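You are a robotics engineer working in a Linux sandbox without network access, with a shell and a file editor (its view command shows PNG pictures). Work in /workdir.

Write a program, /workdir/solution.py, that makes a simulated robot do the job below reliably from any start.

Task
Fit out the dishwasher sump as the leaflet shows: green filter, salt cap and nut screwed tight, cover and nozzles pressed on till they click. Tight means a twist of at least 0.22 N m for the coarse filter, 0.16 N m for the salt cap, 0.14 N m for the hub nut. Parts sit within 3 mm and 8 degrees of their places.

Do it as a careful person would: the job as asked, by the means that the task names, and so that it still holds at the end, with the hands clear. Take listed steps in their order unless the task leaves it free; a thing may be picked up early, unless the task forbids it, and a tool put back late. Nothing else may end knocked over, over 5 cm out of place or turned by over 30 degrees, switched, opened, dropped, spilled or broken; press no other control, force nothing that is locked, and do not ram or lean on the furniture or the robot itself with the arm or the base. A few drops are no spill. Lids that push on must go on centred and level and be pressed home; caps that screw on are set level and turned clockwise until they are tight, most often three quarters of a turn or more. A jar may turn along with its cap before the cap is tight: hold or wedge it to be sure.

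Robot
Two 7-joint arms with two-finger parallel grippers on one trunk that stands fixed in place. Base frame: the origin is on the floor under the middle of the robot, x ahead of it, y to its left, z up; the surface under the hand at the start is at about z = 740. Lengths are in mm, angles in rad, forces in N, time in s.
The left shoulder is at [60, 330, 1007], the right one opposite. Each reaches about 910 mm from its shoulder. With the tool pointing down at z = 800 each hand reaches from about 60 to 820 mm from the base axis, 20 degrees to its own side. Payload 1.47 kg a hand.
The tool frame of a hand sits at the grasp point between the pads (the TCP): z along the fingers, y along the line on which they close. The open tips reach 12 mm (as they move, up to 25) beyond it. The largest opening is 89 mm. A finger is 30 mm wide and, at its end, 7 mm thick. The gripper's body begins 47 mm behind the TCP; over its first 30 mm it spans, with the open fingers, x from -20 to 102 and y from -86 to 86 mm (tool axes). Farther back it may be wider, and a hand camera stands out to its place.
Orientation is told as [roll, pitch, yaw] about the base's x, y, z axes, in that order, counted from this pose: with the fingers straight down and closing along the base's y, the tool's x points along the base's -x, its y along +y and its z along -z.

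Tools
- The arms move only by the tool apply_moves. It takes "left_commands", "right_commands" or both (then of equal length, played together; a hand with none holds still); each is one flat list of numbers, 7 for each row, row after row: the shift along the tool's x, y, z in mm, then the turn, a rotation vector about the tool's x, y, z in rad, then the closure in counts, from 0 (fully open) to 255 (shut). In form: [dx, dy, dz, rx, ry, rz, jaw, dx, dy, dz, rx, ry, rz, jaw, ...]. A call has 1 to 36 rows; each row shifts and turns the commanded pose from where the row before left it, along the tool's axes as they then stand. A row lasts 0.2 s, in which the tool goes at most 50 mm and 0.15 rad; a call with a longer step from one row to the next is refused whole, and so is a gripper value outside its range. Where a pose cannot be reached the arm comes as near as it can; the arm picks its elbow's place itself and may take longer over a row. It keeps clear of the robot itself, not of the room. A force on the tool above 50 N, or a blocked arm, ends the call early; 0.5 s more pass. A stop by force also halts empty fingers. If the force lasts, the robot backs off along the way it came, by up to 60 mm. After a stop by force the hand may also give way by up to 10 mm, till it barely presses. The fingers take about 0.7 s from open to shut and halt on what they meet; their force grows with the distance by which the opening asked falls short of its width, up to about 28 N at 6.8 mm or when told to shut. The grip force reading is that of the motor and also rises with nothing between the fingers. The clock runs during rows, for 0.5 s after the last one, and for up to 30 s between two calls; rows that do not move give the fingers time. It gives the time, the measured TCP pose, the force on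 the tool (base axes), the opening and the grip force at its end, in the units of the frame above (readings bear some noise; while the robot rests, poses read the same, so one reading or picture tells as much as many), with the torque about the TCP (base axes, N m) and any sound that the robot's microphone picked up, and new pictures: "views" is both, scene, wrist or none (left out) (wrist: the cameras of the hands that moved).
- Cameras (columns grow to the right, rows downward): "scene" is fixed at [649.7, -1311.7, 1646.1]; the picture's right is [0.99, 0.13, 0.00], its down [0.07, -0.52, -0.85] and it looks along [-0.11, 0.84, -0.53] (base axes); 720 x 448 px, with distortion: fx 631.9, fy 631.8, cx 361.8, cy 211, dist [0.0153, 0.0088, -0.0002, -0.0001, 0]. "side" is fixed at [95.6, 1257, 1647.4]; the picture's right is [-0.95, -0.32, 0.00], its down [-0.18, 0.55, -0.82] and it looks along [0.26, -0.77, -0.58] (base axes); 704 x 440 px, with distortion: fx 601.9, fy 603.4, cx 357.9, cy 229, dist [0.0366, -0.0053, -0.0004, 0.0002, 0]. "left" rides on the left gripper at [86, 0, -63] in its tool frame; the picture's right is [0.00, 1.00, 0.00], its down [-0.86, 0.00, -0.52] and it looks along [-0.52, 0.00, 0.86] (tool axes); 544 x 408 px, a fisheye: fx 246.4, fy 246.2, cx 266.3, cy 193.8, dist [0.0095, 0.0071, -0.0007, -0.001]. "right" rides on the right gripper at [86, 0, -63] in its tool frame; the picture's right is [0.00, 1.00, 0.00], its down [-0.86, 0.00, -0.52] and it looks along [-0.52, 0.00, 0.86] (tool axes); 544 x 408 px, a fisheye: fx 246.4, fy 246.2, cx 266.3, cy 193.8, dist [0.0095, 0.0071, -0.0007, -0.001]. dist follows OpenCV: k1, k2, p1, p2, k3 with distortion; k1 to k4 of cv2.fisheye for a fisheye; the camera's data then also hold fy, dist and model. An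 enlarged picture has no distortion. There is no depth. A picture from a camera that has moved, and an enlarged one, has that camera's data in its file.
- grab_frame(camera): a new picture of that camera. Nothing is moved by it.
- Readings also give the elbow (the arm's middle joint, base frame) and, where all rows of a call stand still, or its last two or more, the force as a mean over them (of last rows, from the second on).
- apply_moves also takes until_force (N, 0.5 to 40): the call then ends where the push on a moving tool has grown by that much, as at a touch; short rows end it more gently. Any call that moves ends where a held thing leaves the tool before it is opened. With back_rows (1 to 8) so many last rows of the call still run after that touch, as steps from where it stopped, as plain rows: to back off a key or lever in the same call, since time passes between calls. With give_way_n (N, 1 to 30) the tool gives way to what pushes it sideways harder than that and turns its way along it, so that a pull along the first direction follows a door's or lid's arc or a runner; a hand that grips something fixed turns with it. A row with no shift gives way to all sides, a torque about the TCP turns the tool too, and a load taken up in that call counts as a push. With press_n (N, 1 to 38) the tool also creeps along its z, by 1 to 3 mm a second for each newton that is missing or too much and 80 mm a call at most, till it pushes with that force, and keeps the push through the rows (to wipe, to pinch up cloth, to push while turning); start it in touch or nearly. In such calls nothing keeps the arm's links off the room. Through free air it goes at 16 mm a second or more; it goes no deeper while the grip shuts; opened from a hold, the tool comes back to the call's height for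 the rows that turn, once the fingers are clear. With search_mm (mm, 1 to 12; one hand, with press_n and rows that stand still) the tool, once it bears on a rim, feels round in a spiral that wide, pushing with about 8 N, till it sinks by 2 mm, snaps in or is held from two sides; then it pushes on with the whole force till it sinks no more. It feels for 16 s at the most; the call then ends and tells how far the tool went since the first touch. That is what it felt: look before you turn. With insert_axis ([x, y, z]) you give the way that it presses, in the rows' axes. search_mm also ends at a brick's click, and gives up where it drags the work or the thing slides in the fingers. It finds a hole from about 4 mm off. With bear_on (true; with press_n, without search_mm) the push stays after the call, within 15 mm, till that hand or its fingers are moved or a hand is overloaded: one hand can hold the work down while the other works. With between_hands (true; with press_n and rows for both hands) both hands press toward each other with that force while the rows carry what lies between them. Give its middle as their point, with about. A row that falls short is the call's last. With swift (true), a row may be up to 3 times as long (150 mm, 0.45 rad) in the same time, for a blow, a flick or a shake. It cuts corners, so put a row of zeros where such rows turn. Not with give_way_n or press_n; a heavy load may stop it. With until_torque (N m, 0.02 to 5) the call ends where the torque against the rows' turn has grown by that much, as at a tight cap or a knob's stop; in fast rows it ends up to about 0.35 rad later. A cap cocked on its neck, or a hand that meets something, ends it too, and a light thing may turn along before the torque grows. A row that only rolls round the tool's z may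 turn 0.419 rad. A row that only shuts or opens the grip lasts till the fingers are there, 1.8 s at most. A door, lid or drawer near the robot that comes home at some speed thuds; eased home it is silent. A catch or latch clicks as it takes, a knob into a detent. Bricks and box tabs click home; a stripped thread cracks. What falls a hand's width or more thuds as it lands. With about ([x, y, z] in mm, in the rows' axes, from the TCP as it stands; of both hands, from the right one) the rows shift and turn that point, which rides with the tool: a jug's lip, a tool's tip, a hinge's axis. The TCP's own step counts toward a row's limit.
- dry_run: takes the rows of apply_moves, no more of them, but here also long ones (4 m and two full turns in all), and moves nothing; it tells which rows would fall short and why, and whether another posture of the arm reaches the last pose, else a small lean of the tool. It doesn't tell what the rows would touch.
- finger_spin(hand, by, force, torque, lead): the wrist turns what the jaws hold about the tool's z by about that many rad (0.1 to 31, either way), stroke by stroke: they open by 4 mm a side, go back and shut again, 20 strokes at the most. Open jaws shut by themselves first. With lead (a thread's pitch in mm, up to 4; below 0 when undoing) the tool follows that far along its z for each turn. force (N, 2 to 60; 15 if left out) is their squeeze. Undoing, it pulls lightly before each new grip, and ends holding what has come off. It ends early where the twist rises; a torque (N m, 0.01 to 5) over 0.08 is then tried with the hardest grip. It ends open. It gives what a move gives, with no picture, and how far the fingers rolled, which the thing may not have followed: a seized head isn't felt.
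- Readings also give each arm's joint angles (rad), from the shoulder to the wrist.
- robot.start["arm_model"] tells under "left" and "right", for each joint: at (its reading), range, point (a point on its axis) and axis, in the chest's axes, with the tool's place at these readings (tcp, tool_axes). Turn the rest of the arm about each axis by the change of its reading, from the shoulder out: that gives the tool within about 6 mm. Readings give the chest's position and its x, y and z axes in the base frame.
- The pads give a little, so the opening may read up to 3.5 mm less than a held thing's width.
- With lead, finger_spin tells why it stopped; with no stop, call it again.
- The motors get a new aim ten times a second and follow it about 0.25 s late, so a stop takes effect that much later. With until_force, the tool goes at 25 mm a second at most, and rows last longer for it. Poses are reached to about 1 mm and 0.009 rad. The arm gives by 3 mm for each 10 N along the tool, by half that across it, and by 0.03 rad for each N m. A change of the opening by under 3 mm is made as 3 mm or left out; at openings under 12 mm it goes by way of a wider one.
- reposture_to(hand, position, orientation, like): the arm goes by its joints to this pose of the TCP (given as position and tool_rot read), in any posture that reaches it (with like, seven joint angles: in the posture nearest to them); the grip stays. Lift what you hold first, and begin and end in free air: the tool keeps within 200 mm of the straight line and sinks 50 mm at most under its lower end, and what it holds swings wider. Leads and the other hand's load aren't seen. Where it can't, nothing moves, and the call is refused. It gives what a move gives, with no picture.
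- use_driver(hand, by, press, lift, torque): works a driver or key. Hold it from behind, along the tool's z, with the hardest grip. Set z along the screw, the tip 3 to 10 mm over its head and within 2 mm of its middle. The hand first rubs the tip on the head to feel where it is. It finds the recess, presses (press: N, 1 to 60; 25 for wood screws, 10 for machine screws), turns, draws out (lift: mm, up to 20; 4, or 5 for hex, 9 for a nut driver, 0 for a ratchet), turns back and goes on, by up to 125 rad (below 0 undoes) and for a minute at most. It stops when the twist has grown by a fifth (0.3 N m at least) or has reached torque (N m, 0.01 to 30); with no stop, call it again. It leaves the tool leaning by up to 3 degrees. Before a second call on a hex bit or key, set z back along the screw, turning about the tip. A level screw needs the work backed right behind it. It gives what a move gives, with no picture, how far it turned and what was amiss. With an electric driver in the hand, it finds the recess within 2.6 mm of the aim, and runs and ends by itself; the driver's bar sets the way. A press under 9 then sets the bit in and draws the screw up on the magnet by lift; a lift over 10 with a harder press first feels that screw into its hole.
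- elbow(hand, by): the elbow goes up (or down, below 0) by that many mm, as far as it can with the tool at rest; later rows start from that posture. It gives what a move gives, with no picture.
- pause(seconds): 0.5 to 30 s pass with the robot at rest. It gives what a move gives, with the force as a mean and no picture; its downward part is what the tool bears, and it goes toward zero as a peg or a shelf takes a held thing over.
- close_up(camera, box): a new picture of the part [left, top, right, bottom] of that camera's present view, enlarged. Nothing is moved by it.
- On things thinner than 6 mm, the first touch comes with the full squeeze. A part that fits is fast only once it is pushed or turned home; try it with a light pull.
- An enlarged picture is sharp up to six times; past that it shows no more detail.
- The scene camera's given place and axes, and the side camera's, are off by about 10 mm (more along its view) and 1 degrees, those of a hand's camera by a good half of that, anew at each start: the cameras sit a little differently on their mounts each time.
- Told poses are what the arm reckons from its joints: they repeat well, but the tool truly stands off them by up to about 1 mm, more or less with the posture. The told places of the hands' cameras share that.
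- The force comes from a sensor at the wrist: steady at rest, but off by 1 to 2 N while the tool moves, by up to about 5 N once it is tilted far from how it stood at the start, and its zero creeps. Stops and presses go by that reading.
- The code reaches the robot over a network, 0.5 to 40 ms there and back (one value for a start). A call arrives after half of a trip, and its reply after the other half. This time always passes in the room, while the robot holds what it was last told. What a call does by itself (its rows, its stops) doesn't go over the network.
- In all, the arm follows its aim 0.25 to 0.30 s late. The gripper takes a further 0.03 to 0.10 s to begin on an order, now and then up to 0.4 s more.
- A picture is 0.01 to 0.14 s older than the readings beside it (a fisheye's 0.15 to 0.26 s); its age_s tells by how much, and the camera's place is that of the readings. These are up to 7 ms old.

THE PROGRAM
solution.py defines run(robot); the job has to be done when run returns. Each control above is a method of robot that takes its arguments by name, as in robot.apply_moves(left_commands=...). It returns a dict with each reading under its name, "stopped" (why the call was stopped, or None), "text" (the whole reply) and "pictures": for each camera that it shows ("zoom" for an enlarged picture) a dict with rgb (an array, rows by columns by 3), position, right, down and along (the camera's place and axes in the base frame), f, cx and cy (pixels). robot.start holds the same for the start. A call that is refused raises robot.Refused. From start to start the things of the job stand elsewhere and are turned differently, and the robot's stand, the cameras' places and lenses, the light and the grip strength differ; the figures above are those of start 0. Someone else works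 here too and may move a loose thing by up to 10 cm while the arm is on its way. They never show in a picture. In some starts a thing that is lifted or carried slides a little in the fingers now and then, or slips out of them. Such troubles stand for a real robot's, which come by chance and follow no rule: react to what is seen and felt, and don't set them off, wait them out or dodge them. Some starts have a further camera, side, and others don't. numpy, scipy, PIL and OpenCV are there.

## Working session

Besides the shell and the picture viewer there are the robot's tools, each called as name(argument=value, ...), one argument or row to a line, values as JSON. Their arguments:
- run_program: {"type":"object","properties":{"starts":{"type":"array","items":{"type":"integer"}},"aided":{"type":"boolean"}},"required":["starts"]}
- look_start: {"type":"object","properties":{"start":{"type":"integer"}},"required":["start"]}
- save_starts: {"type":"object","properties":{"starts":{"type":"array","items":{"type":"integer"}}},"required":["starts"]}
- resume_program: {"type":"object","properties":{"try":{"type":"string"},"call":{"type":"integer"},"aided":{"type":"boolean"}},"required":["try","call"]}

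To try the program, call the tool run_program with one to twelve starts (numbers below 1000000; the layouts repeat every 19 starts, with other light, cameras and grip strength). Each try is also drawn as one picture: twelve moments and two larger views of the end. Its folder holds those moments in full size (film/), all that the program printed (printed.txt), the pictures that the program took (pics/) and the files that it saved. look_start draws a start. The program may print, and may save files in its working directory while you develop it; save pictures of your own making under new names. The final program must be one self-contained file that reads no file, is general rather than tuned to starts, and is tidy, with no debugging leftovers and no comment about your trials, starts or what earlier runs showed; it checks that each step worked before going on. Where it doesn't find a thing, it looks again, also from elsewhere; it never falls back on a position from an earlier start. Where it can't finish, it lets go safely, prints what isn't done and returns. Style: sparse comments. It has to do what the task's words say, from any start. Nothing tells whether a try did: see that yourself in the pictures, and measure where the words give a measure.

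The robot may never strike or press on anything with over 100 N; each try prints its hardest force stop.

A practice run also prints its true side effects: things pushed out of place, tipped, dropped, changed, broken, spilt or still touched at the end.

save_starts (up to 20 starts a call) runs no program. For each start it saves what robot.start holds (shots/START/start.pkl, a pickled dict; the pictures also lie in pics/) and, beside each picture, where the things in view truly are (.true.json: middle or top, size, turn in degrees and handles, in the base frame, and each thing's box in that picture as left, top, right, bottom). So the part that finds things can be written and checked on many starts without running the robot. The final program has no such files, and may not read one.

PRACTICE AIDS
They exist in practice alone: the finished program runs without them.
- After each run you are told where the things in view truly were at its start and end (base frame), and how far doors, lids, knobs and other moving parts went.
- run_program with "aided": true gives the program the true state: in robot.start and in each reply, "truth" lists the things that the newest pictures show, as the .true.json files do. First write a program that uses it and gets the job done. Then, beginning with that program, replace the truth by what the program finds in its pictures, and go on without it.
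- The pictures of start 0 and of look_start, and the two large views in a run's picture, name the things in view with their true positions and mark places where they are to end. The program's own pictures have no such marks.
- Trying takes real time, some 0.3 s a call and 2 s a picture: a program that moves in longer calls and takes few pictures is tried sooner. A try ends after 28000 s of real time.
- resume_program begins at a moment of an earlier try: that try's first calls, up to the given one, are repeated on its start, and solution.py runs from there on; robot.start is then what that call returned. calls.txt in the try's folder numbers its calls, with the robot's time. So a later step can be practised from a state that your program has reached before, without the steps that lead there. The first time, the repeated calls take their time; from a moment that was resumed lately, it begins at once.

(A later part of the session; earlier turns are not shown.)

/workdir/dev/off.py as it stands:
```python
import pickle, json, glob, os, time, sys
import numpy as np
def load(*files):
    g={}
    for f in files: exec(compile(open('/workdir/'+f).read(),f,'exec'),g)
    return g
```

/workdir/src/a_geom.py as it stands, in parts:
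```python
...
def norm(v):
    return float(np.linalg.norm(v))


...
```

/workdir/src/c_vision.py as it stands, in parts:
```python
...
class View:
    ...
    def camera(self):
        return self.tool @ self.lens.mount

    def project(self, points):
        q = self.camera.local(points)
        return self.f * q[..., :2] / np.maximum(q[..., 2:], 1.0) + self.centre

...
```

run_program(
  starts=[25,26,27,28,29,30,31,32,33,34,35,36],
)

```text
start 25: the program ran to its end; ended at 57 s after 34 calls; force stops 0; side effects: none; picture: runs/038_start25/film.png
truly, at the start (base frame, mm): dishwasher sump middle [440.0, -11.0, 805.0], turned 85.0 degrees; pump impeller middle [471.0, 487.0, 756.0], turned 67.0 degrees; check valve middle [361.0, 217.0, 762.0], turned 139.0 degrees; sieve plate middle [492.0, 381.0, 764.0], turned -87.0 degrees; fine filter middle [288.0, 180.0, 774.0], turned 97.0 degrees; bearing ring middle [427.0, -297.0, 757.0], turned -89.0 degrees; spare spray arm middle [373.0, -450.0, 755.0], turned 142.0 degrees; pump cover middle [267.0, 67.0, 752.0], turned -143.0 degrees; coarse filter middle [381.0, 376.0, 778.0], turned -53.0 degrees; salt cap middle [240.0, 284.0, 757.0], turned 134.0 degrees; hub nut middle [253.0, -5.0, 748.0], turned -72.0 degrees; orange nozzle middle [383.0, -237.0, 757.0], turned -110.0 degrees; teal nozzle middle [314.0, -303.0, 757.0], turned 48.0 degrees; teal nozzle middle [263.0, -251.0, 757.0], turned 159.0 degrees; teal nozzle middle [479.0, -255.0, 757.0], turned -118.0 degrees; teal nozzle middle [520.0, -206.0, 757.0], turned 162.0 degrees
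truly, at the end (base frame, mm): dishwasher sump middle [440.0, -11.0, 805.0], turned 85.0 degrees; pump impeller middle [471.0, 487.0, 756.0], turned 67.0 degrees; check valve middle [361.0, 217.0, 762.0], turned 139.0 degrees; sieve plate middle [492.0, 381.0, 764.0], turned -87.0 degrees; fine filter middle [288.0, 180.0, 774.0], turned 97.0 degrees; bearing ring middle [427.0, -297.0, 757.0], turned -89.0 degrees; spare spray arm middle [373.0, -450.0, 755.0], turned 142.0 degrees; pump cover middle [267.0, 67.0, 752.0], turned -143.0 degrees; coarse filter middle [381.0, 376.0, 778.0], turned -53.0 degrees; salt cap middle [240.0, 284.0, 757.0], turned 134.0 degrees; hub nut middle [253.0, -5.0, 748.0], turned -72.0 degrees; orange nozzle middle [383.0, -237.0, 757.0], turned -110.0 degrees; teal nozzle middle [314.0, -303.0, 757.0], turned 48.0 degrees; teal nozzle middle [263.0, -251.0, 757.0], turned 159.0 degrees; teal nozzle middle [479.0, -255.0, 757.0], turned -118.0 degrees; teal nozzle middle [520.0, -206.0, 757.0], turned 162.0 degrees

start 26: the program ran to its end; ended at 58 s after 34 calls; force stops 0; side effects: none; picture: runs/038_start26/film.png
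truly, at the start (base frame, mm): dishwasher sump middle [606.0, 50.0, 805.0], turned 91.0 degrees; pump impeller middle [595.0, 298.0, 758.0], turned -17.0 degrees; check valve middle [664.0, 232.0, 754.0], turned 5.0 degrees; sieve plate middle [705.0, 449.0, 764.0], turned 76.0 degrees; fine filter middle [538.0, 539.0, 778.0], turned -95.0 degrees; bearing ring middle [610.0, -255.0, 757.0], turned -90.0 degrees; spare spray arm middle [671.0, -345.0, 756.0], turned -6.0 degrees; pump cover middle [440.0, 449.0, 758.0], turned -34.0 degrees; coarse filter middle [587.0, 404.0, 778.0], turned -96.0 degrees; salt cap middle [520.0, 336.0, 757.0], turned 83.0 degrees; hub nut middle [743.0, 118.0, 748.0], turned -84.0 degrees; orange nozzle middle [571.0, -439.0, 749.0], turned 123.0 degrees; teal nozzle middle [608.0, -151.0, 757.0], turned 148.0 degrees; teal nozzle middle [744.0, -109.0, 749.0], turned -14.0 degrees; teal nozzle middle [523.0, -412.0, 749.0], turned 103.0 degrees; teal nozzle middle [403.0, -272.0, 749.0], turned -180.0 degrees
truly, at the end (base frame, mm): dishwasher sump middle [606.0, 50.0, 805.0], turned 91.0 degrees; pump impeller middle [595.0, 298.0, 758.0], turned -17.0 degrees; check valve middle [664.0, 232.0, 754.0], turned 5.0 degrees; sieve plate middle [705.0, 449.0, 764.0], turned 76.0 degrees; fine filter middle [538.0, 539.0, 778.0], turned -95.0 degrees; bearing ring middle [610.0, -255.0, 757.0], turned -90.0 degrees; spare spray arm middle [671.0, -345.0, 756.0], turned -6.0 degrees; pump cover middle [440.0, 449.0, 758.0], turned -34.0 degrees; coarse filter middle [587.0, 404.0, 778.0], turned -96.0 degrees; salt cap middle [520.0, 336.0, 757.0], turned 83.0 degrees; hub nut middle [743.0, 118.0, 748.0], turned -84.0 degrees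; orange nozzle middle [571.0, -439.0, 749.0], turned 123.0 degrees; teal nozzle middle [608.0, -151.0, 757.0], turned 148.0 degrees; teal nozzle middle [744.0, -109.0, 749.0], turned -14.0 degrees; teal nozzle middle [523.0, -412.0, 749.0], turned 103.0 degrees; teal nozzle middle [403.0, -272.0, 749.0], turned -180.0 degrees

start 27: the program ran to its end; ended at 57 s after 34 calls; force stops 0; side effects: none; picture: runs/038_start27/film.png
truly, at the start (base frame, mm): dishwasher sump middle [470.0, 61.0, 805.0], turned -30.0 degrees; pump impeller middle [464.0, 265.0, 758.0], turned 159.0 degrees; check valve middle [278.0, 89.0, 754.0], turned -99.0 degrees; sieve plate middle [656.0, 372.0, 754.0], turned 54.0 degrees; fine filter middle [393.0, 577.0, 770.0], turned -76.0 degrees; bearing ring middle [463.0, -274.0, 757.0], turned -87.0 degrees; spare spray arm middle [442.0, -405.0, 756.0], turned -7.0 degrees; pump cover middle [281.0, 257.0, 757.0], turned -165.0 degrees; coarse filter middle [430.0, 375.0, 778.0], turned -90.0 degrees; salt cap middle [306.0, 480.0, 757.0], turned -166.0 degrees; hub nut middle [492.0, -164.0, 756.0], turned 153.0 degrees; orange nozzle middle [367.0, -142.0, 749.0], turned 178.0 degrees; teal nozzle middle [258.0, -183.0, 749.0], turned 26.0 degrees; teal nozzle middle [343.0, -227.0, 757.0], turned -162.0 degrees; teal nozzle middle [264.0, -257.0, 749.0], turned 123.0 degrees; teal nozzle middle [257.0, -39.0, 749.0], turned -32.0 degrees
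truly, at the end (base frame, mm): dishwasher sump middle [470.0, 61.0, 805.0], turned -30.0 degrees; pump impeller middle [464.0, 265.0, 758.0], turned 159.0 degrees; check valve middle [278.0, 89.0, 754.0], turned -99.0 degrees; sieve plate middle [656.0, 372.0, 754.0], turned 54.0 degrees; fine filter middle [393.0, 577.0, 770.0], turned -76.0 degrees; bearing ring middle [463.0, -274.0, 757.0], turned -87.0 degrees; spare spray arm middle [442.0, -405.0, 756.0], turned -7.0 degrees; pump cover middle [281.0, 257.0, 757.0], turned -165.0 degrees; coarse filter middle [430.0, 375.0, 778.0], turned -90.0 degrees; salt cap middle [306.0, 480.0, 757.0], turned -166.0 degrees; hub nut middle [492.0, -164.0, 756.0], turned 153.0 degrees; orange nozzle middle [367.0, -142.0, 749.0], turned 178.0 degrees; teal nozzle middle [258.0, -183.0, 749.0], turned 26.0 degrees; teal nozzle middle [343.0, -227.0, 757.0], turned -162.0 degrees; teal nozzle middle [264.0, -257.0, 749.0], turned 123.0 degrees; teal nozzle middle [257.0, -39.0, 749.0], turned -32.0 degrees

start 28: the program ran to its end; ended at 57 s after 34 calls; force stops 0; side effects: none; picture: runs/038_start28/film.png
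truly, at the start (base frame, mm): dishwasher sump middle [527.0, 148.0, 805.0], turned -91.0 degrees; pump impeller middle [631.0, 321.0, 758.0], turned -99.0 degrees; check valve middle [469.0, 315.0, 762.0], turned -139.0 degrees; sieve plate middle [677.0, 499.0, 757.0], turned -97.0 degrees; fine filter middle [475.0, 576.0, 776.0], turned 67.0 degrees; bearing ring middle [525.0, -200.0, 757.0], turned -90.0 degrees; spare spray arm middle [602.0, -411.0, 748.0], turned 169.0 degrees; pump cover middle [380.0, 366.0, 760.0], turned -145.0 degrees; coarse filter middle [443.0, 452.0, 778.0], turned -94.0 degrees; salt cap middle [353.0, 479.0, 757.0], turned 119.0 degrees; hub nut middle [431.0, -24.0, 748.0], turned 24.0 degrees; orange nozzle middle [342.0, -202.0, 749.0], turned 179.0 degrees; teal nozzle middle [367.0, 65.0, 749.0], turned 112.0 degrees; teal nozzle middle [365.0, 28.0, 749.0], turned -92.0 degrees; teal nozzle middle [488.0, -156.0, 757.0], turned -171.0 degrees; teal nozzle middle [448.0, -265.0, 757.0], turned -157.0 degrees
truly, at the end (base frame, mm): dishwasher sump middle [527.0, 148.0, 805.0], turned -91.0 degrees; pump impeller middle [631.0, 321.0, 758.0], turned -99.0 degrees; check valve middle [469.0, 315.0, 762.0], turned -139.0 degrees; sieve plate middle [677.0, 499.0, 757.0], turned -97.0 degrees; fine filter middle [475.0, 576.0, 776.0], turned 67.0 degrees; bearing ring middle [525.0, -200.0, 757.0], turned -90.0 degrees; spare spray arm middle [602.0, -411.0, 748.0], turned 169.0 degrees; pump cover middle [380.0, 366.0, 760.0], turned -145.0 degrees; coarse filter middle [443.0, 452.0, 778.0], turned -94.0 degrees; salt cap middle [353.0, 479.0, 757.0], turned 119.0 degrees; hub nut middle [431.0, -24.0, 748.0], turned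 24.0 degrees; orange nozzle middle [342.0, -202.0, 749.0], turned 179.0 degrees; teal nozzle middle [367.0, 65.0, 749.0], turned 112.0 degrees; teal nozzle middle [365.0, 28.0, 749.0], turned -92.0 degrees; teal nozzle middle [488.0, -156.0, 757.0], turned -171.0 degrees; teal nozzle middle [448.0, -265.0, 757.0], turned -157.0 degrees

start 29: the program ran to its end; ended at 57 s after 34 calls; force stops 0; side effects: none; picture: runs/038_start29/film.png
truly, at the start (base frame, mm): dishwasher sump middle [475.0, -26.0, 805.0], turned -5.0 degrees; pump impeller middle [685.0, 194.0, 750.0], turned 170.0 degrees; check valve middle [533.0, 177.0, 762.0], turned 11.0 degrees; sieve plate middle [441.0, 384.0, 757.0], turned -29.0 degrees; fine filter middle [302.0, 412.0, 775.0], turned 109.0 degrees; bearing ring middle [481.0, -338.0, 757.0], turned -89.0 degrees; spare spray arm middle [472.0, -428.0, 756.0], turned 1.0 degrees; pump cover middle [569.0, 301.0, 760.0], turned -149.0 degrees; coarse filter middle [419.0, 260.0, 778.0], turned -93.0 degrees; salt cap middle [268.0, 262.0, 755.0], turned 120.0 degrees; hub nut middle [299.0, -156.0, 748.0], turned -162.0 degrees; orange nozzle middle [573.0, -260.0, 757.0], turned 19.0 degrees; teal nozzle middle [291.0, -33.0, 749.0], turned 122.0 degrees; teal nozzle middle [440.0, -528.0, 749.0], turned 61.0 degrees; teal nozzle middle [546.0, -515.0, 749.0], turned -16.0 degrees; teal nozzle middle [561.0, -366.0, 757.0], turned -124.0 degrees
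truly, at the end (base frame, mm): dishwasher sump middle [475.0, -26.0, 805.0], turned -5.0 degrees; pump impeller middle [685.0, 194.0, 750.0], turned 170.0 degrees; check valve middle [533.0, 177.0, 762.0], turned 11.0 degrees; sieve plate middle [441.0, 384.0, 757.0], turned -29.0 degrees; fine filter middle [302.0, 412.0, 775.0], turned 109.0 degrees; bearing ring middle [481.0, -338.0, 757.0], turned -89.0 degrees; spare spray arm middle [472.0, -428.0, 756.0], turned 1.0 degrees; pump cover middle [569.0, 301.0, 760.0], turned -149.0 degrees; coarse filter middle [419.0, 260.0, 778.0], turned -93.0 degrees; salt cap middle [268.0, 262.0, 755.0], turned 120.0 degrees; hub nut middle [299.0, -156.0, 748.0], turned -162.0 degrees; orange nozzle middle [573.0, -260.0, 757.0], turned 19.0 degrees; teal nozzle middle [291.0, -33.0, 749.0], turned 122.0 degrees; teal nozzle middle [440.0, -528.0, 749.0], turned 61.0 degrees; teal nozzle middle [546.0, -515.0, 749.0], turned -16.0 degrees; teal nozzle middle [561.0, -366.0, 757.0], turned -124.0 degrees

start 30: the program ran to its end; ended at 59 s after 34 calls; force stops 0; side effects: none; picture: runs/038_start30/film.png
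truly, at the start (base frame, mm): dishwasher sump middle [537.0, -77.0, 805.0], turned -87.0 degrees; pump impeller middle [695.0, 170.0, 750.0], turned 98.0 degrees; check valve middle [309.0, 334.0, 751.0], turned 70.0 degrees; sieve plate middle [600.0, 260.0, 764.0], turned -90.0 degrees; fine filter middle [423.0, 424.0, 770.0], turned -125.0 degrees; bearing ring middle [531.0, -426.0, 757.0], turned -89.0 degrees; spare spray arm middle [562.0, -543.0, 756.0], turned 172.0 degrees; pump cover middle [587.0, 374.0, 758.0], turned -111.0 degrees; coarse filter middle [498.0, 245.0, 778.0], turned -99.0 degrees; salt cap middle [371.0, 189.0, 757.0], turned -167.0 degrees; hub nut middle [465.0, -260.0, 748.0], turned 93.0 degrees; orange nozzle middle [386.0, -203.0, 749.0], turned -105.0 degrees; teal nozzle middle [603.0, -415.0, 757.0], turned -12.0 degrees; teal nozzle middle [323.0, -490.0, 749.0], turned 102.0 degrees; teal nozzle middle [560.0, -260.0, 749.0], turned -37.0 degrees; teal nozzle middle [332.0, -156.0, 749.0], turned -180.0 degrees
truly, at the end (base frame, mm): dishwasher sump middle [537.0, -77.0, 805.0], turned -87.0 degrees; pump impeller middle [695.0, 170.0, 750.0], turned 98.0 degrees; check valve middle [309.0, 334.0, 751.0], turned 70.0 degrees; sieve plate middle [600.0, 260.0, 764.0], turned -90.0 degrees; fine filter middle [423.0, 424.0, 770.0], turned -125.0 degrees; bearing ring middle [531.0, -426.0, 757.0], turned -89.0 degrees; spare spray arm middle [562.0, -543.0, 756.0], turned 172.0 degrees; pump cover middle [587.0, 374.0, 758.0], turned -111.0 degrees; coarse filter middle [498.0, 245.0, 778.0], turned -99.0 degrees; salt cap middle [371.0, 189.0, 757.0], turned -167.0 degrees; hub nut middle [465.0, -260.0, 748.0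], turned 93.0 degrees; orange nozzle middle [386.0, -203.0, 749.0], turned -105.0 degrees; teal nozzle middle [603.0, -415.0, 757.0], turned -12.0 degrees; teal nozzle middle [323.0, -490.0, 749.0], turned 102.0 degrees; teal nozzle middle [560.0, -260.0, 749.0], turned -37.0 degrees; teal nozzle middle [332.0, -156.0, 749.0], turned -180.0 degrees

start 31: the program ran to its end; ended at 57 s after 34 calls; force stops 0; side effects: none; picture: runs/038_start31/film.png
truly, at the start (base frame, mm): dishwasher sump middle [515.0, 10.0, 805.0], turned -90.0 degrees; pump impeller middle [657.0, 137.0, 750.0], turned -23.0 degrees; check valve middle [361.0, 36.0, 754.0], turned 170.0 degrees; sieve plate middle [626.0, 302.0, 761.0], turned -88.0 degrees; fine filter middle [484.0, 235.0, 778.0], turned 120.0 degrees; bearing ring middle [513.0, -340.0, 757.0], turned -94.0 degrees; spare spray arm middle [495.0, -419.0, 756.0], turned 169.0 degrees; pump cover middle [366.0, 384.0, 760.0], turned 69.0 degrees; coarse filter middle [501.0, 339.0, 778.0], turned -99.0 degrees; salt cap middle [361.0, 493.0, 755.0], turned 46.0 degrees; hub nut middle [655.0, 79.0, 748.0], turned -48.0 degrees; orange nozzle middle [364.0, -20.0, 749.0], turned 21.0 degrees; teal nozzle middle [410.0, -300.0, 757.0], turned 134.0 degrees; teal nozzle middle [516.0, -486.0, 749.0], turned 93.0 degrees; teal nozzle middle [605.0, -361.0, 757.0], turned 14.0 degrees; teal nozzle middle [359.0, -96.0, 749.0], turned 121.0 degrees
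truly, at the end (base frame, mm): dishwasher sump middle [515.0, 10.0, 805.0], turned -90.0 degrees; pump impeller middle [657.0, 137.0, 750.0], turned -23.0 degrees; check valve middle [361.0, 36.0, 754.0], turned 170.0 degrees; sieve plate middle [626.0, 302.0, 761.0], turned -88.0 degrees; fine filter middle [484.0, 235.0, 778.0], turned 120.0 degrees; bearing ring middle [513.0, -340.0, 757.0], turned -94.0 degrees; spare spray arm middle [495.0, -419.0, 756.0], turned 169.0 degrees; pump cover middle [366.0, 384.0, 760.0], turned 69.0 degrees; coarse filter middle [501.0, 339.0, 778.0], turned -99.0 degrees; salt cap middle [361.0, 493.0, 755.0], turned 46.0 degrees; hub nut middle [655.0, 79.0, 748.0], turned -48.0 degrees; orange nozzle middle [364.0, -20.0, 749.0], turned 21.0 degrees; teal nozzle middle [410.0, -300.0, 757.0], turned 134.0 degrees; teal nozzle middle [516.0, -486.0, 749.0], turned 93.0 degrees; teal nozzle middle [605.0, -361.0, 757.0], turned 14.0 degrees; teal nozzle middle [359.0, -96.0, 749.0], turned 121.0 degrees

start 32: the program ran to its end; ended at 56 s after 34 calls; force stops 0; side effects: none; picture: runs/038_start32/film.png
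truly, at the start (base frame, mm): dishwasher sump middle [600.0, -16.0, 805.0], turned 14.0 degrees; pump impeller middle [465.0, 155.0, 750.0], turned 134.0 degrees; check valve middle [665.0, 307.0, 762.0], turned 123.0 degrees; sieve plate middle [754.0, 490.0, 759.0], turned 28.0 degrees; fine filter middle [604.0, 534.0, 774.0], turned 160.0 degrees; bearing ring middle [610.0, -305.0, 757.0], turned -90.0 degrees; spare spray arm middle [547.0, -459.0, 754.0], turned 166.0 degrees; pump cover middle [641.0, 179.0, 752.0], turned 52.0 degrees; coarse filter middle [613.0, 373.0, 778.0], turned -92.0 degrees; salt cap middle [482.0, 390.0, 757.0], turned -124.0 degrees; hub nut middle [697.0, -225.0, 756.0], turned 109.0 degrees; orange nozzle middle [624.0, -256.0, 757.0], turned -25.0 degrees; teal nozzle middle [483.0, -189.0, 757.0], turned -155.0 degrees; teal nozzle middle [519.0, -362.0, 757.0], turned 50.0 degrees; teal nozzle middle [637.0, -365.0, 757.0], turned 137.0 degrees; teal nozzle middle [428.0, 40.0, 749.0], turned 83.0 degrees
truly, at the end (base frame, mm): dishwasher sump middle [600.0, -16.0, 805.0], turned 14.0 degrees; pump impeller middle [465.0, 155.0, 750.0], turned 134.0 degrees; check valve middle [665.0, 307.0, 762.0], turned 123.0 degrees; sieve plate middle [754.0, 490.0, 759.0], turned 28.0 degrees; fine filter middle [604.0, 534.0, 774.0], turned 160.0 degrees; bearing ring middle [610.0, -305.0, 757.0], turned -90.0 degrees; spare spray arm middle [547.0, -459.0, 754.0], turned 166.0 degrees; pump cover middle [641.0, 179.0, 752.0], turned 52.0 degrees; coarse filter middle [613.0, 373.0, 778.0], turned -92.0 degrees; salt cap middle [482.0, 390.0, 757.0], turned -124.0 degrees; hub nut middle [697.0, -225.0, 756.0], turned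 109.0 degrees; orange nozzle middle [624.0, -256.0, 757.0], turned -25.0 degrees; teal nozzle middle [483.0, -189.0, 757.0], turned -155.0 degrees; teal nozzle middle [519.0, -362.0, 757.0], turned 50.0 degrees; teal nozzle middle [637.0, -365.0, 757.0], turned 137.0 degrees; teal nozzle middle [428.0, 40.0, 749.0], turned 83.0 degrees

start 33: the program ran to its end; ended at 58 s after 34 calls; force stops 0; side effects: none; picture: runs/038_start33/film.png
truly, at the start (base frame, mm): dishwasher sump middle [464.0, 67.0, 805.0], turned -123.0 degrees; pump impeller middle [352.0, 459.0, 758.0], turned 151.0 degrees; check valve middle [483.0, 282.0, 762.0], turned 68.0 degrees; sieve plate middle [648.0, 469.0, 760.0], turned -131.0 degrees; fine filter middle [481.0, 538.0, 776.0], turned 14.0 degrees; bearing ring middle [508.0, -261.0, 757.0], turned -89.0 degrees; spare spray arm middle [588.0, -392.0, 756.0], turned -5.0 degrees; pump cover middle [620.0, 308.0, 760.0], turned 134.0 degrees; coarse filter middle [451.0, 378.0, 778.0], turned -170.0 degrees; salt cap middle [363.0, 341.0, 757.0], turned -44.0 degrees; hub nut middle [620.0, -167.0, 756.0], turned -79.0 degrees; orange nozzle middle [312.0, -297.0, 749.0], turned -31.0 degrees; teal nozzle middle [474.0, -94.0, 749.0], turned 145.0 degrees; teal nozzle middle [400.0, -341.0, 757.0], turned -93.0 degrees; teal nozzle middle [496.0, -324.0, 757.0], turned -15.0 degrees; teal nozzle middle [467.0, -186.0, 757.0], turned 62.0 degrees
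truly, at the end (base frame, mm): dishwasher sump middle [464.0, 67.0, 805.0], turned -123.0 degrees; pump impeller middle [352.0, 459.0, 758.0], turned 151.0 degrees; check valve middle [483.0, 282.0, 762.0], turned 68.0 degrees; sieve plate middle [648.0, 469.0, 760.0], turned -131.0 degrees; fine filter middle [481.0, 538.0, 776.0], turned 14.0 degrees; bearing ring middle [508.0, -261.0, 757.0], turned -89.0 degrees; spare spray arm middle [588.0, -392.0, 756.0], turned -5.0 degrees; pump cover middle [620.0, 308.0, 760.0], turned 134.0 degrees; coarse filter middle [451.0, 378.0, 778.0], turned -170.0 degrees; salt cap middle [363.0, 341.0, 757.0], turned -44.0 degrees; hub nut middle [620.0, -167.0, 756.0], turned -79.0 degrees; orange nozzle middle [312.0, -297.0, 749.0], turned -31.0 degrees; teal nozzle middle [474.0, -94.0, 749.0], turned 145.0 degrees; teal nozzle middle [400.0, -341.0, 757.0], turned -93.0 degrees; teal nozzle middle [496.0, -324.0, 757.0], turned -15.0 degrees; teal nozzle middle [467.0, -186.0, 757.0], turned 62.0 degrees

start 34: the program ran to its end; ended at 59 s after 34 calls; force stops 0; side effects: none; picture: runs/038_start34/film.png
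truly, at the start (base frame, mm): dishwasher sump middle [515.0, 110.0, 805.0], turned -90.0 degrees; pump impeller middle [718.0, 425.0, 750.0], turned 128.0 degrees; check valve middle [647.0, 165.0, 754.0], turned 161.0 degrees; sieve plate middle [520.0, 566.0, 756.0], turned -88.0 degrees; fine filter middle [317.0, 547.0, 774.0], turned 86.0 degrees; bearing ring middle [506.0, -197.0, 757.0], turned -88.0 degrees; spare spray arm middle [563.0, -366.0, 754.0], turned -137.0 degrees; pump cover middle [470.0, 310.0, 760.0], turned -81.0 degrees; coarse filter middle [478.0, 419.0, 778.0], turned -89.0 degrees; salt cap middle [564.0, 370.0, 757.0], turned 92.0 degrees; hub nut middle [335.0, -73.0, 753.0], turned 88.0 degrees; orange nozzle middle [558.0, -108.0, 757.0], turned -9.0 degrees; teal nozzle middle [512.0, -130.0, 757.0], turned -132.0 degrees; teal nozzle middle [365.0, 79.0, 749.0], turned -162.0 degrees; teal nozzle middle [327.0, -234.0, 749.0], turned -43.0 degrees; teal nozzle middle [387.0, 116.0, 749.0], turned 72.0 degrees
truly, at the end (base frame, mm): dishwasher sump middle [515.0, 110.0, 805.0], turned -90.0 degrees; pump impeller middle [718.0, 425.0, 750.0], turned 128.0 degrees; check valve middle [647.0, 165.0, 754.0], turned 161.0 degrees; sieve plate middle [520.0, 566.0, 756.0], turned -88.0 degrees; fine filter middle [317.0, 547.0, 774.0], turned 86.0 degrees; bearing ring middle [506.0, -197.0, 757.0], turned -88.0 degrees; spare spray arm middle [563.0, -366.0, 754.0], turned -137.0 degrees; pump cover middle [470.0, 310.0, 760.0], turned -81.0 degrees; coarse filter middle [478.0, 419.0, 778.0], turned -89.0 degrees; salt cap middle [564.0, 370.0, 757.0], turned 92.0 degrees; hub nut middle [335.0, -73.0, 753.0], turned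 88.0 degrees; orange nozzle middle [558.0, -108.0, 757.0], turned -9.0 degrees; teal nozzle middle [512.0, -130.0, 757.0], turned -132.0 degrees; teal nozzle middle [365.0, 79.0, 749.0], turned -162.0 degrees; teal nozzle middle [327.0, -234.0, 749.0], turned -43.0 degrees; teal nozzle middle [387.0, 116.0, 749.0], turned 72.0 degrees

start 35: the program ran to its end; ended at 57 s after 35 calls; force stops 0; side effects: none; picture: runs/038_start35/film.png
truly, at the start (base frame, mm): dishwasher sump middle [589.0, -73.0, 805.0], turned -112.0 degrees; pump impeller middle [647.0, 227.0, 758.0], turned 93.0 degrees; check valve middle [738.0, 162.0, 754.0], turned -77.0 degrees; sieve plate middle [567.0, 407.0, 756.0], turned -161.0 degrees; fine filter middle [399.0, 411.0, 775.0], turned -85.0 degrees; bearing ring middle [576.0, -421.0, 757.0], turned -92.0 degrees; spare spray arm middle [563.0, -510.0, 756.0], turned -2.0 degrees; pump cover middle [409.0, 228.0, 760.0], turned -48.0 degrees; coarse filter middle [557.0, 247.0, 778.0], turned 64.0 degrees; salt cap middle [390.0, -62.0, 749.0], turned -41.0 degrees; hub nut middle [399.0, -417.0, 754.0], turned -78.0 degrees; orange nozzle middle [388.0, -379.0, 749.0], turned -115.0 degrees; teal nozzle middle [472.0, -256.0, 749.0], turned -112.0 degrees; teal nozzle middle [561.0, -261.0, 749.0], turned -160.0 degrees; teal nozzle middle [406.0, -181.0, 749.0], turned 84.0 degrees; teal nozzle middle [467.0, -587.0, 749.0], turned -41.0 degrees
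truly, at the end (base frame, mm): dishwasher sump middle [589.0, -73.0, 805.0], turned -112.0 degrees; pump impeller middle [647.0, 227.0, 758.0], turned 93.0 degrees; check valve middle [738.0, 162.0, 754.0], turned -77.0 degrees; sieve plate middle [567.0, 407.0, 756.0], turned -161.0 degrees; fine filter middle [399.0, 411.0, 775.0], turned -85.0 degrees; bearing ring middle [576.0, -421.0, 757.0], turned -92.0 degrees; spare spray arm middle [563.0, -510.0, 756.0], turned -2.0 degrees; pump cover middle [409.0, 228.0, 760.0], turned -48.0 degrees; coarse filter middle [557.0, 247.0, 778.0], turned 64.0 degrees; salt cap middle [390.0, -62.0, 749.0], turned -41.0 degrees; hub nut middle [399.0, -417.0, 754.0], turned -78.0 degrees; orange nozzle middle [388.0, -379.0, 749.0], turned -115.0 degrees; teal nozzle middle [472.0, -256.0, 749.0], turned -112.0 degrees; teal nozzle middle [561.0, -261.0, 749.0], turned -160.0 degrees; teal nozzle middle [406.0, -181.0, 749.0], turned 84.0 degrees; teal nozzle middle [467.0, -587.0, 749.0], turned -41.0 degrees

start 36: the program ran to its end; ended at 57 s after 34 calls; force stops 0; side effects: none; picture: runs/038_start36/film.png
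truly, at the start (base frame, mm): dishwasher sump middle [560.0, -29.0, 805.0], turned -91.0 degrees; pump impeller middle [610.0, 479.0, 750.0], turned -154.0 degrees; check valve middle [712.0, -50.0, 754.0], turned -129.0 degrees; sieve plate middle [767.0, 266.0, 754.0], turned -159.0 degrees; fine filter middle [456.0, 178.0, 778.0], turned 121.0 degrees; bearing ring middle [573.0, -359.0, 757.0], turned -88.0 degrees; spare spray arm middle [622.0, -488.0, 756.0], turned 178.0 degrees; pump cover middle [576.0, 159.0, 760.0], turned 95.0 degrees; coarse filter middle [546.0, 246.0, 778.0], turned -88.0 degrees; salt cap middle [593.0, 387.0, 756.0], turned 151.0 degrees; hub nut middle [651.0, -380.0, 756.0], turned -30.0 degrees; orange nozzle middle [684.0, -292.0, 757.0], turned -19.0 degrees; teal nozzle middle [694.0, -123.0, 749.0], turned 58.0 degrees; teal nozzle middle [414.0, -226.0, 749.0], turned 10.0 degrees; teal nozzle middle [422.0, -91.0, 749.0], turned 76.0 degrees; teal nozzle middle [459.0, -402.0, 757.0], turned -57.0 degrees
truly, at the end (base frame, mm): dishwasher sump middle [560.0, -29.0, 805.0], turned -91.0 degrees; pump impeller middle [610.0, 479.0, 750.0], turned -154.0 degrees; check valve middle [712.0, -50.0, 754.0], turned -129.0 degrees; sieve plate middle [767.0, 266.0, 754.0], turned -159.0 degrees; fine filter middle [456.0, 178.0, 778.0], turned 121.0 degrees; bearing ring middle [573.0, -359.0, 757.0], turned -88.0 degrees; spare spray arm middle [622.0, -488.0, 756.0], turned 178.0 degrees; pump cover middle [576.0, 159.0, 760.0], turned 95.0 degrees; coarse filter middle [546.0, 246.0, 778.0], turned -88.0 degrees; salt cap middle [593.0, 387.0, 756.0], turned 151.0 degrees; hub nut middle [651.0, -380.0, 756.0],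 turned -30.0 degrees; orange nozzle middle [684.0, -292.0, 757.0], turned -19.0 degrees; teal nozzle middle [694.0, -123.0, 749.0], turned 58.0 degrees; teal nozzle middle [414.0, -226.0, 749.0], turned 10.0 degrees; teal nozzle middle [422.0, -91.0, 749.0], turned 76.0 degrees; teal nozzle middle [459.0, -402.0, 757.0], turned -57.0 degrees
```

run_program(
  starts=[37],
)

```text
start 37: the program ran to its end; ended at 57 s after 34 calls; force stops 0; side effects: none; picture: runs/039_start37/film.png
truly, at the start (base frame, mm): dishwasher sump middle [598.0, -8.0, 805.0], turned 89.0 degrees; pump impeller middle [418.0, 249.0, 758.0], turned -14.0 degrees; check valve middle [348.0, 119.0, 754.0], turned -82.0 degrees; sieve plate middle [620.0, 384.0, 760.0], turned -115.0 degrees; fine filter middle [466.0, 425.0, 775.0], turned -101.0 degrees; bearing ring middle [573.0, -345.0, 757.0], turned -90.0 degrees; spare spray arm middle [563.0, -435.0, 756.0], turned 0.0 degrees; pump cover middle [762.0, 201.0, 752.0], turned 154.0 degrees; coarse filter middle [492.0, 308.0, 778.0], turned 30.0 degrees; salt cap middle [426.0, 11.0, 749.0], turned 146.0 degrees; hub nut middle [522.0, -564.0, 748.0], turned -63.0 degrees; orange nozzle middle [692.0, -160.0, 749.0], turned -1.0 degrees; teal nozzle middle [380.0, -70.0, 749.0], turned -61.0 degrees; teal nozzle middle [499.0, -175.0, 749.0], turned 116.0 degrees; teal nozzle middle [530.0, -509.0, 749.0], turned -145.0 degrees; teal nozzle middle [636.0, -357.0, 757.0], turned -64.0 degrees
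truly, at the end (base frame, mm): dishwasher sump middle [598.0, -8.0, 805.0], turned 89.0 degrees; pump impeller middle [418.0, 249.0, 758.0], turned -14.0 degrees; check valve middle [348.0, 119.0, 754.0], turned -82.0 degrees; sieve plate middle [620.0, 384.0, 760.0], turned -115.0 degrees; fine filter middle [466.0, 425.0, 775.0], turned -101.0 degrees; bearing ring middle [573.0, -345.0, 757.0], turned -90.0 degrees; spare spray arm middle [563.0, -435.0, 756.0], turned 0.0 degrees; pump cover middle [762.0, 201.0, 752.0], turned 154.0 degrees; coarse filter middle [492.0, 308.0, 778.0], turned 30.0 degrees; salt cap middle [426.0, 11.0, 749.0], turned 146.0 degrees; hub nut middle [522.0, -564.0, 748.0], turned -63.0 degrees; orange nozzle middle [692.0, -160.0, 749.0], turned -1.0 degrees; teal nozzle middle [380.0, -70.0, 749.0], turned -61.0 degrees; teal nozzle middle [499.0, -175.0, 749.0], turned 116.0 degrees; teal nozzle middle [530.0, -509.0, 749.0], turned -145.0 degrees; teal nozzle middle [636.0, -357.0, 757.0], turned -64.0 degrees
```

```bash
cd /workdir
cat > dev/sv.py <<'E'
from off import *
def survey(g,n):
    st,out=pickle.load(open(glob.glob(f'/workdir/runs/03[789]_start{n}/survey.pkl')[0],'rb'))
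    class Rb: start=st
    H={s:g['Hand'](Rb,s,dict(st)) for s in ('left','right')}; views=[]
    for side,p,w,pic in out:
        L=H[side].lens; tool=g['Pose'](p,g['axes_of'](pic)@L.told.R.T)
        v=g['View'](pic,tool,L,[(g['finger_shape'](w),tool)]); v.side=side; views.append(v)
    return st,H,views
def truth(n):
    T={}
    for f in glob.glob(f'/workdir/shots/{n%19}/pics/*.true.json'):
        for t in json.load(open(f))['things']:
            T[(t['name'],tuple(np.round(t['centre'])))]=t
    return list(T.values())
E
cat > /tmp/t.py <<'E'
from sv import *
g=load('src/a_geom.py','src/b_parts.py','src/c_vision.py','src/d_arm.py','dev/x_lib.py'); globals().update(g)
st,H,V=survey(g,19)
ims=[cv2.resize(v.rgb[::-1,::-1,::-1],(400,400),interpolation=cv2.INTER_AREA) for v in V]
cv2.imwrite('/tmp/a.png',np.vstack([np.hstack(ims[i:i+4]) for i in range(0,16,4)]))
print(V[0].rgb.shape,V[0].f,V[0].centre,V[1].centre)
print(len(truth(19)))
E
./py /tmp/t.py
```

```text
(544, 544, 3) 226.5 [485.6 485.6] [ 58.  485.7]
16
```

View /tmp/a.png

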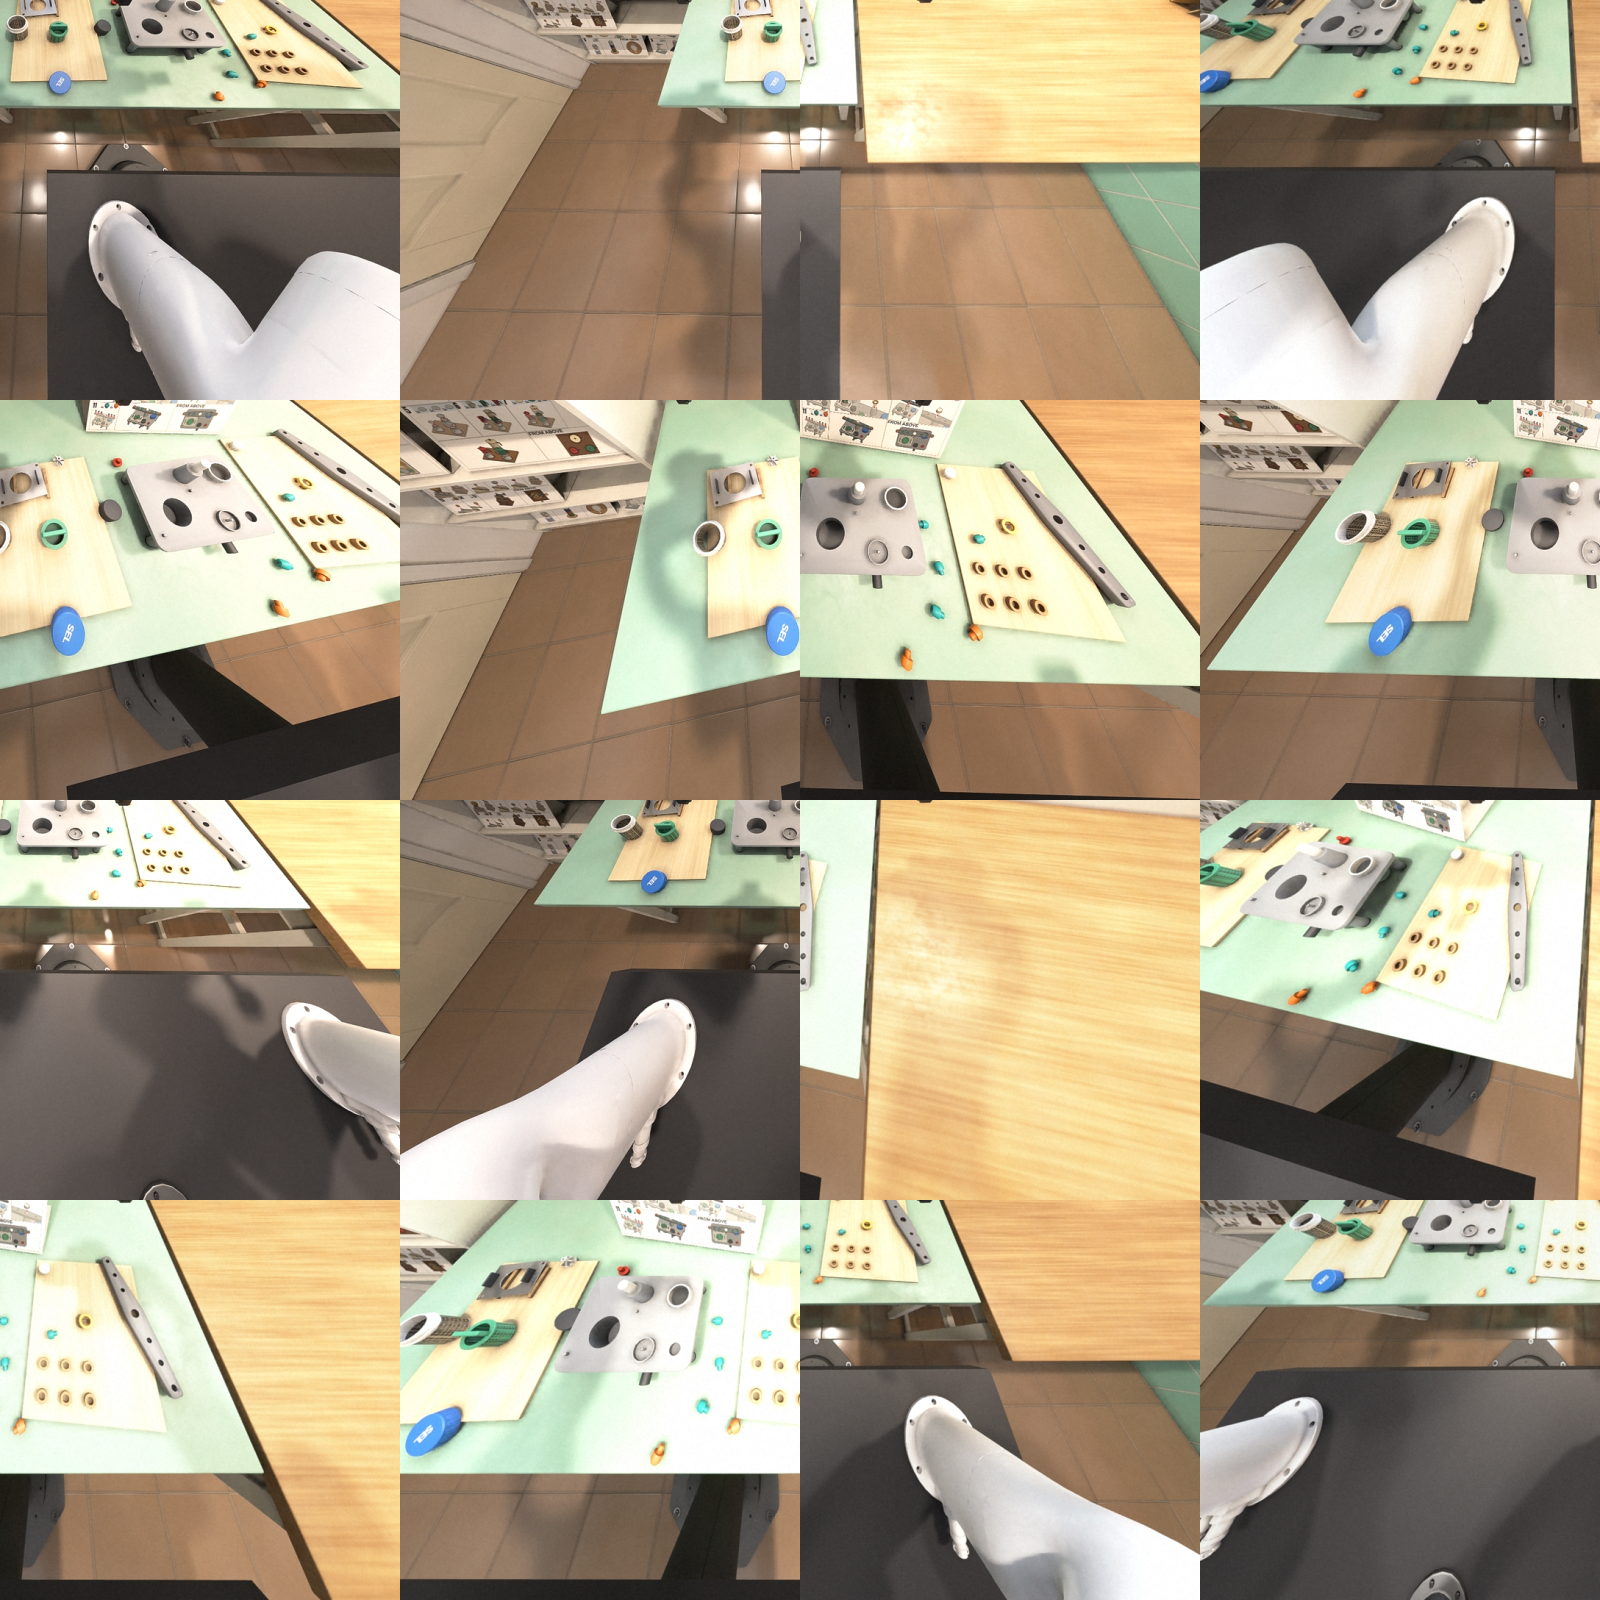

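```bash
cd /workdir; cat > /tmp/t.py <<'E'
from sv import *
g=load('src/a_geom.py','src/b_parts.py','src/c_vision.py','src/d_arm.py','dev/x_lib.py'); globals().update(g)
xs=np.arange(950,150,-1.7); ys=np.arange(750,-850,-1.7)
def ortho(v,z):
    P=np.dstack([*np.meshgrid(xs,ys,indexing='ij'),np.full((len(xs),len(ys)),z)])
    u=v.project(P).astype(np.float32)
    im=cv2.remap(v.rgb,u,None,cv2.INTER_LINEAR)
    ok=(u>1).all(2)&(u<542).all(2)
    d=P-v.camera.p
    return im,ok*(-d[...,2]/np.linalg.norm(d,axis=2))
out=[]
for n in (19,23,24,27,32,35):
    st,H,V=survey(g,n)
    O=[ortho(v,746.) for v in V]
    k=np.argmax([o[1] for o in O],0)
    im=np.take_along_axis(np.array([o[0] for o in O]),k[None,:,:,None],0)[0]
    out.append(im[:,:,::-1])
cv2.imwrite('/tmp/a.png',np.vstack([np.hstack(out[i:i+2]) for i in (0,2,4)]))
E
./py /tmp/t.py
```

```text
(no output)
```

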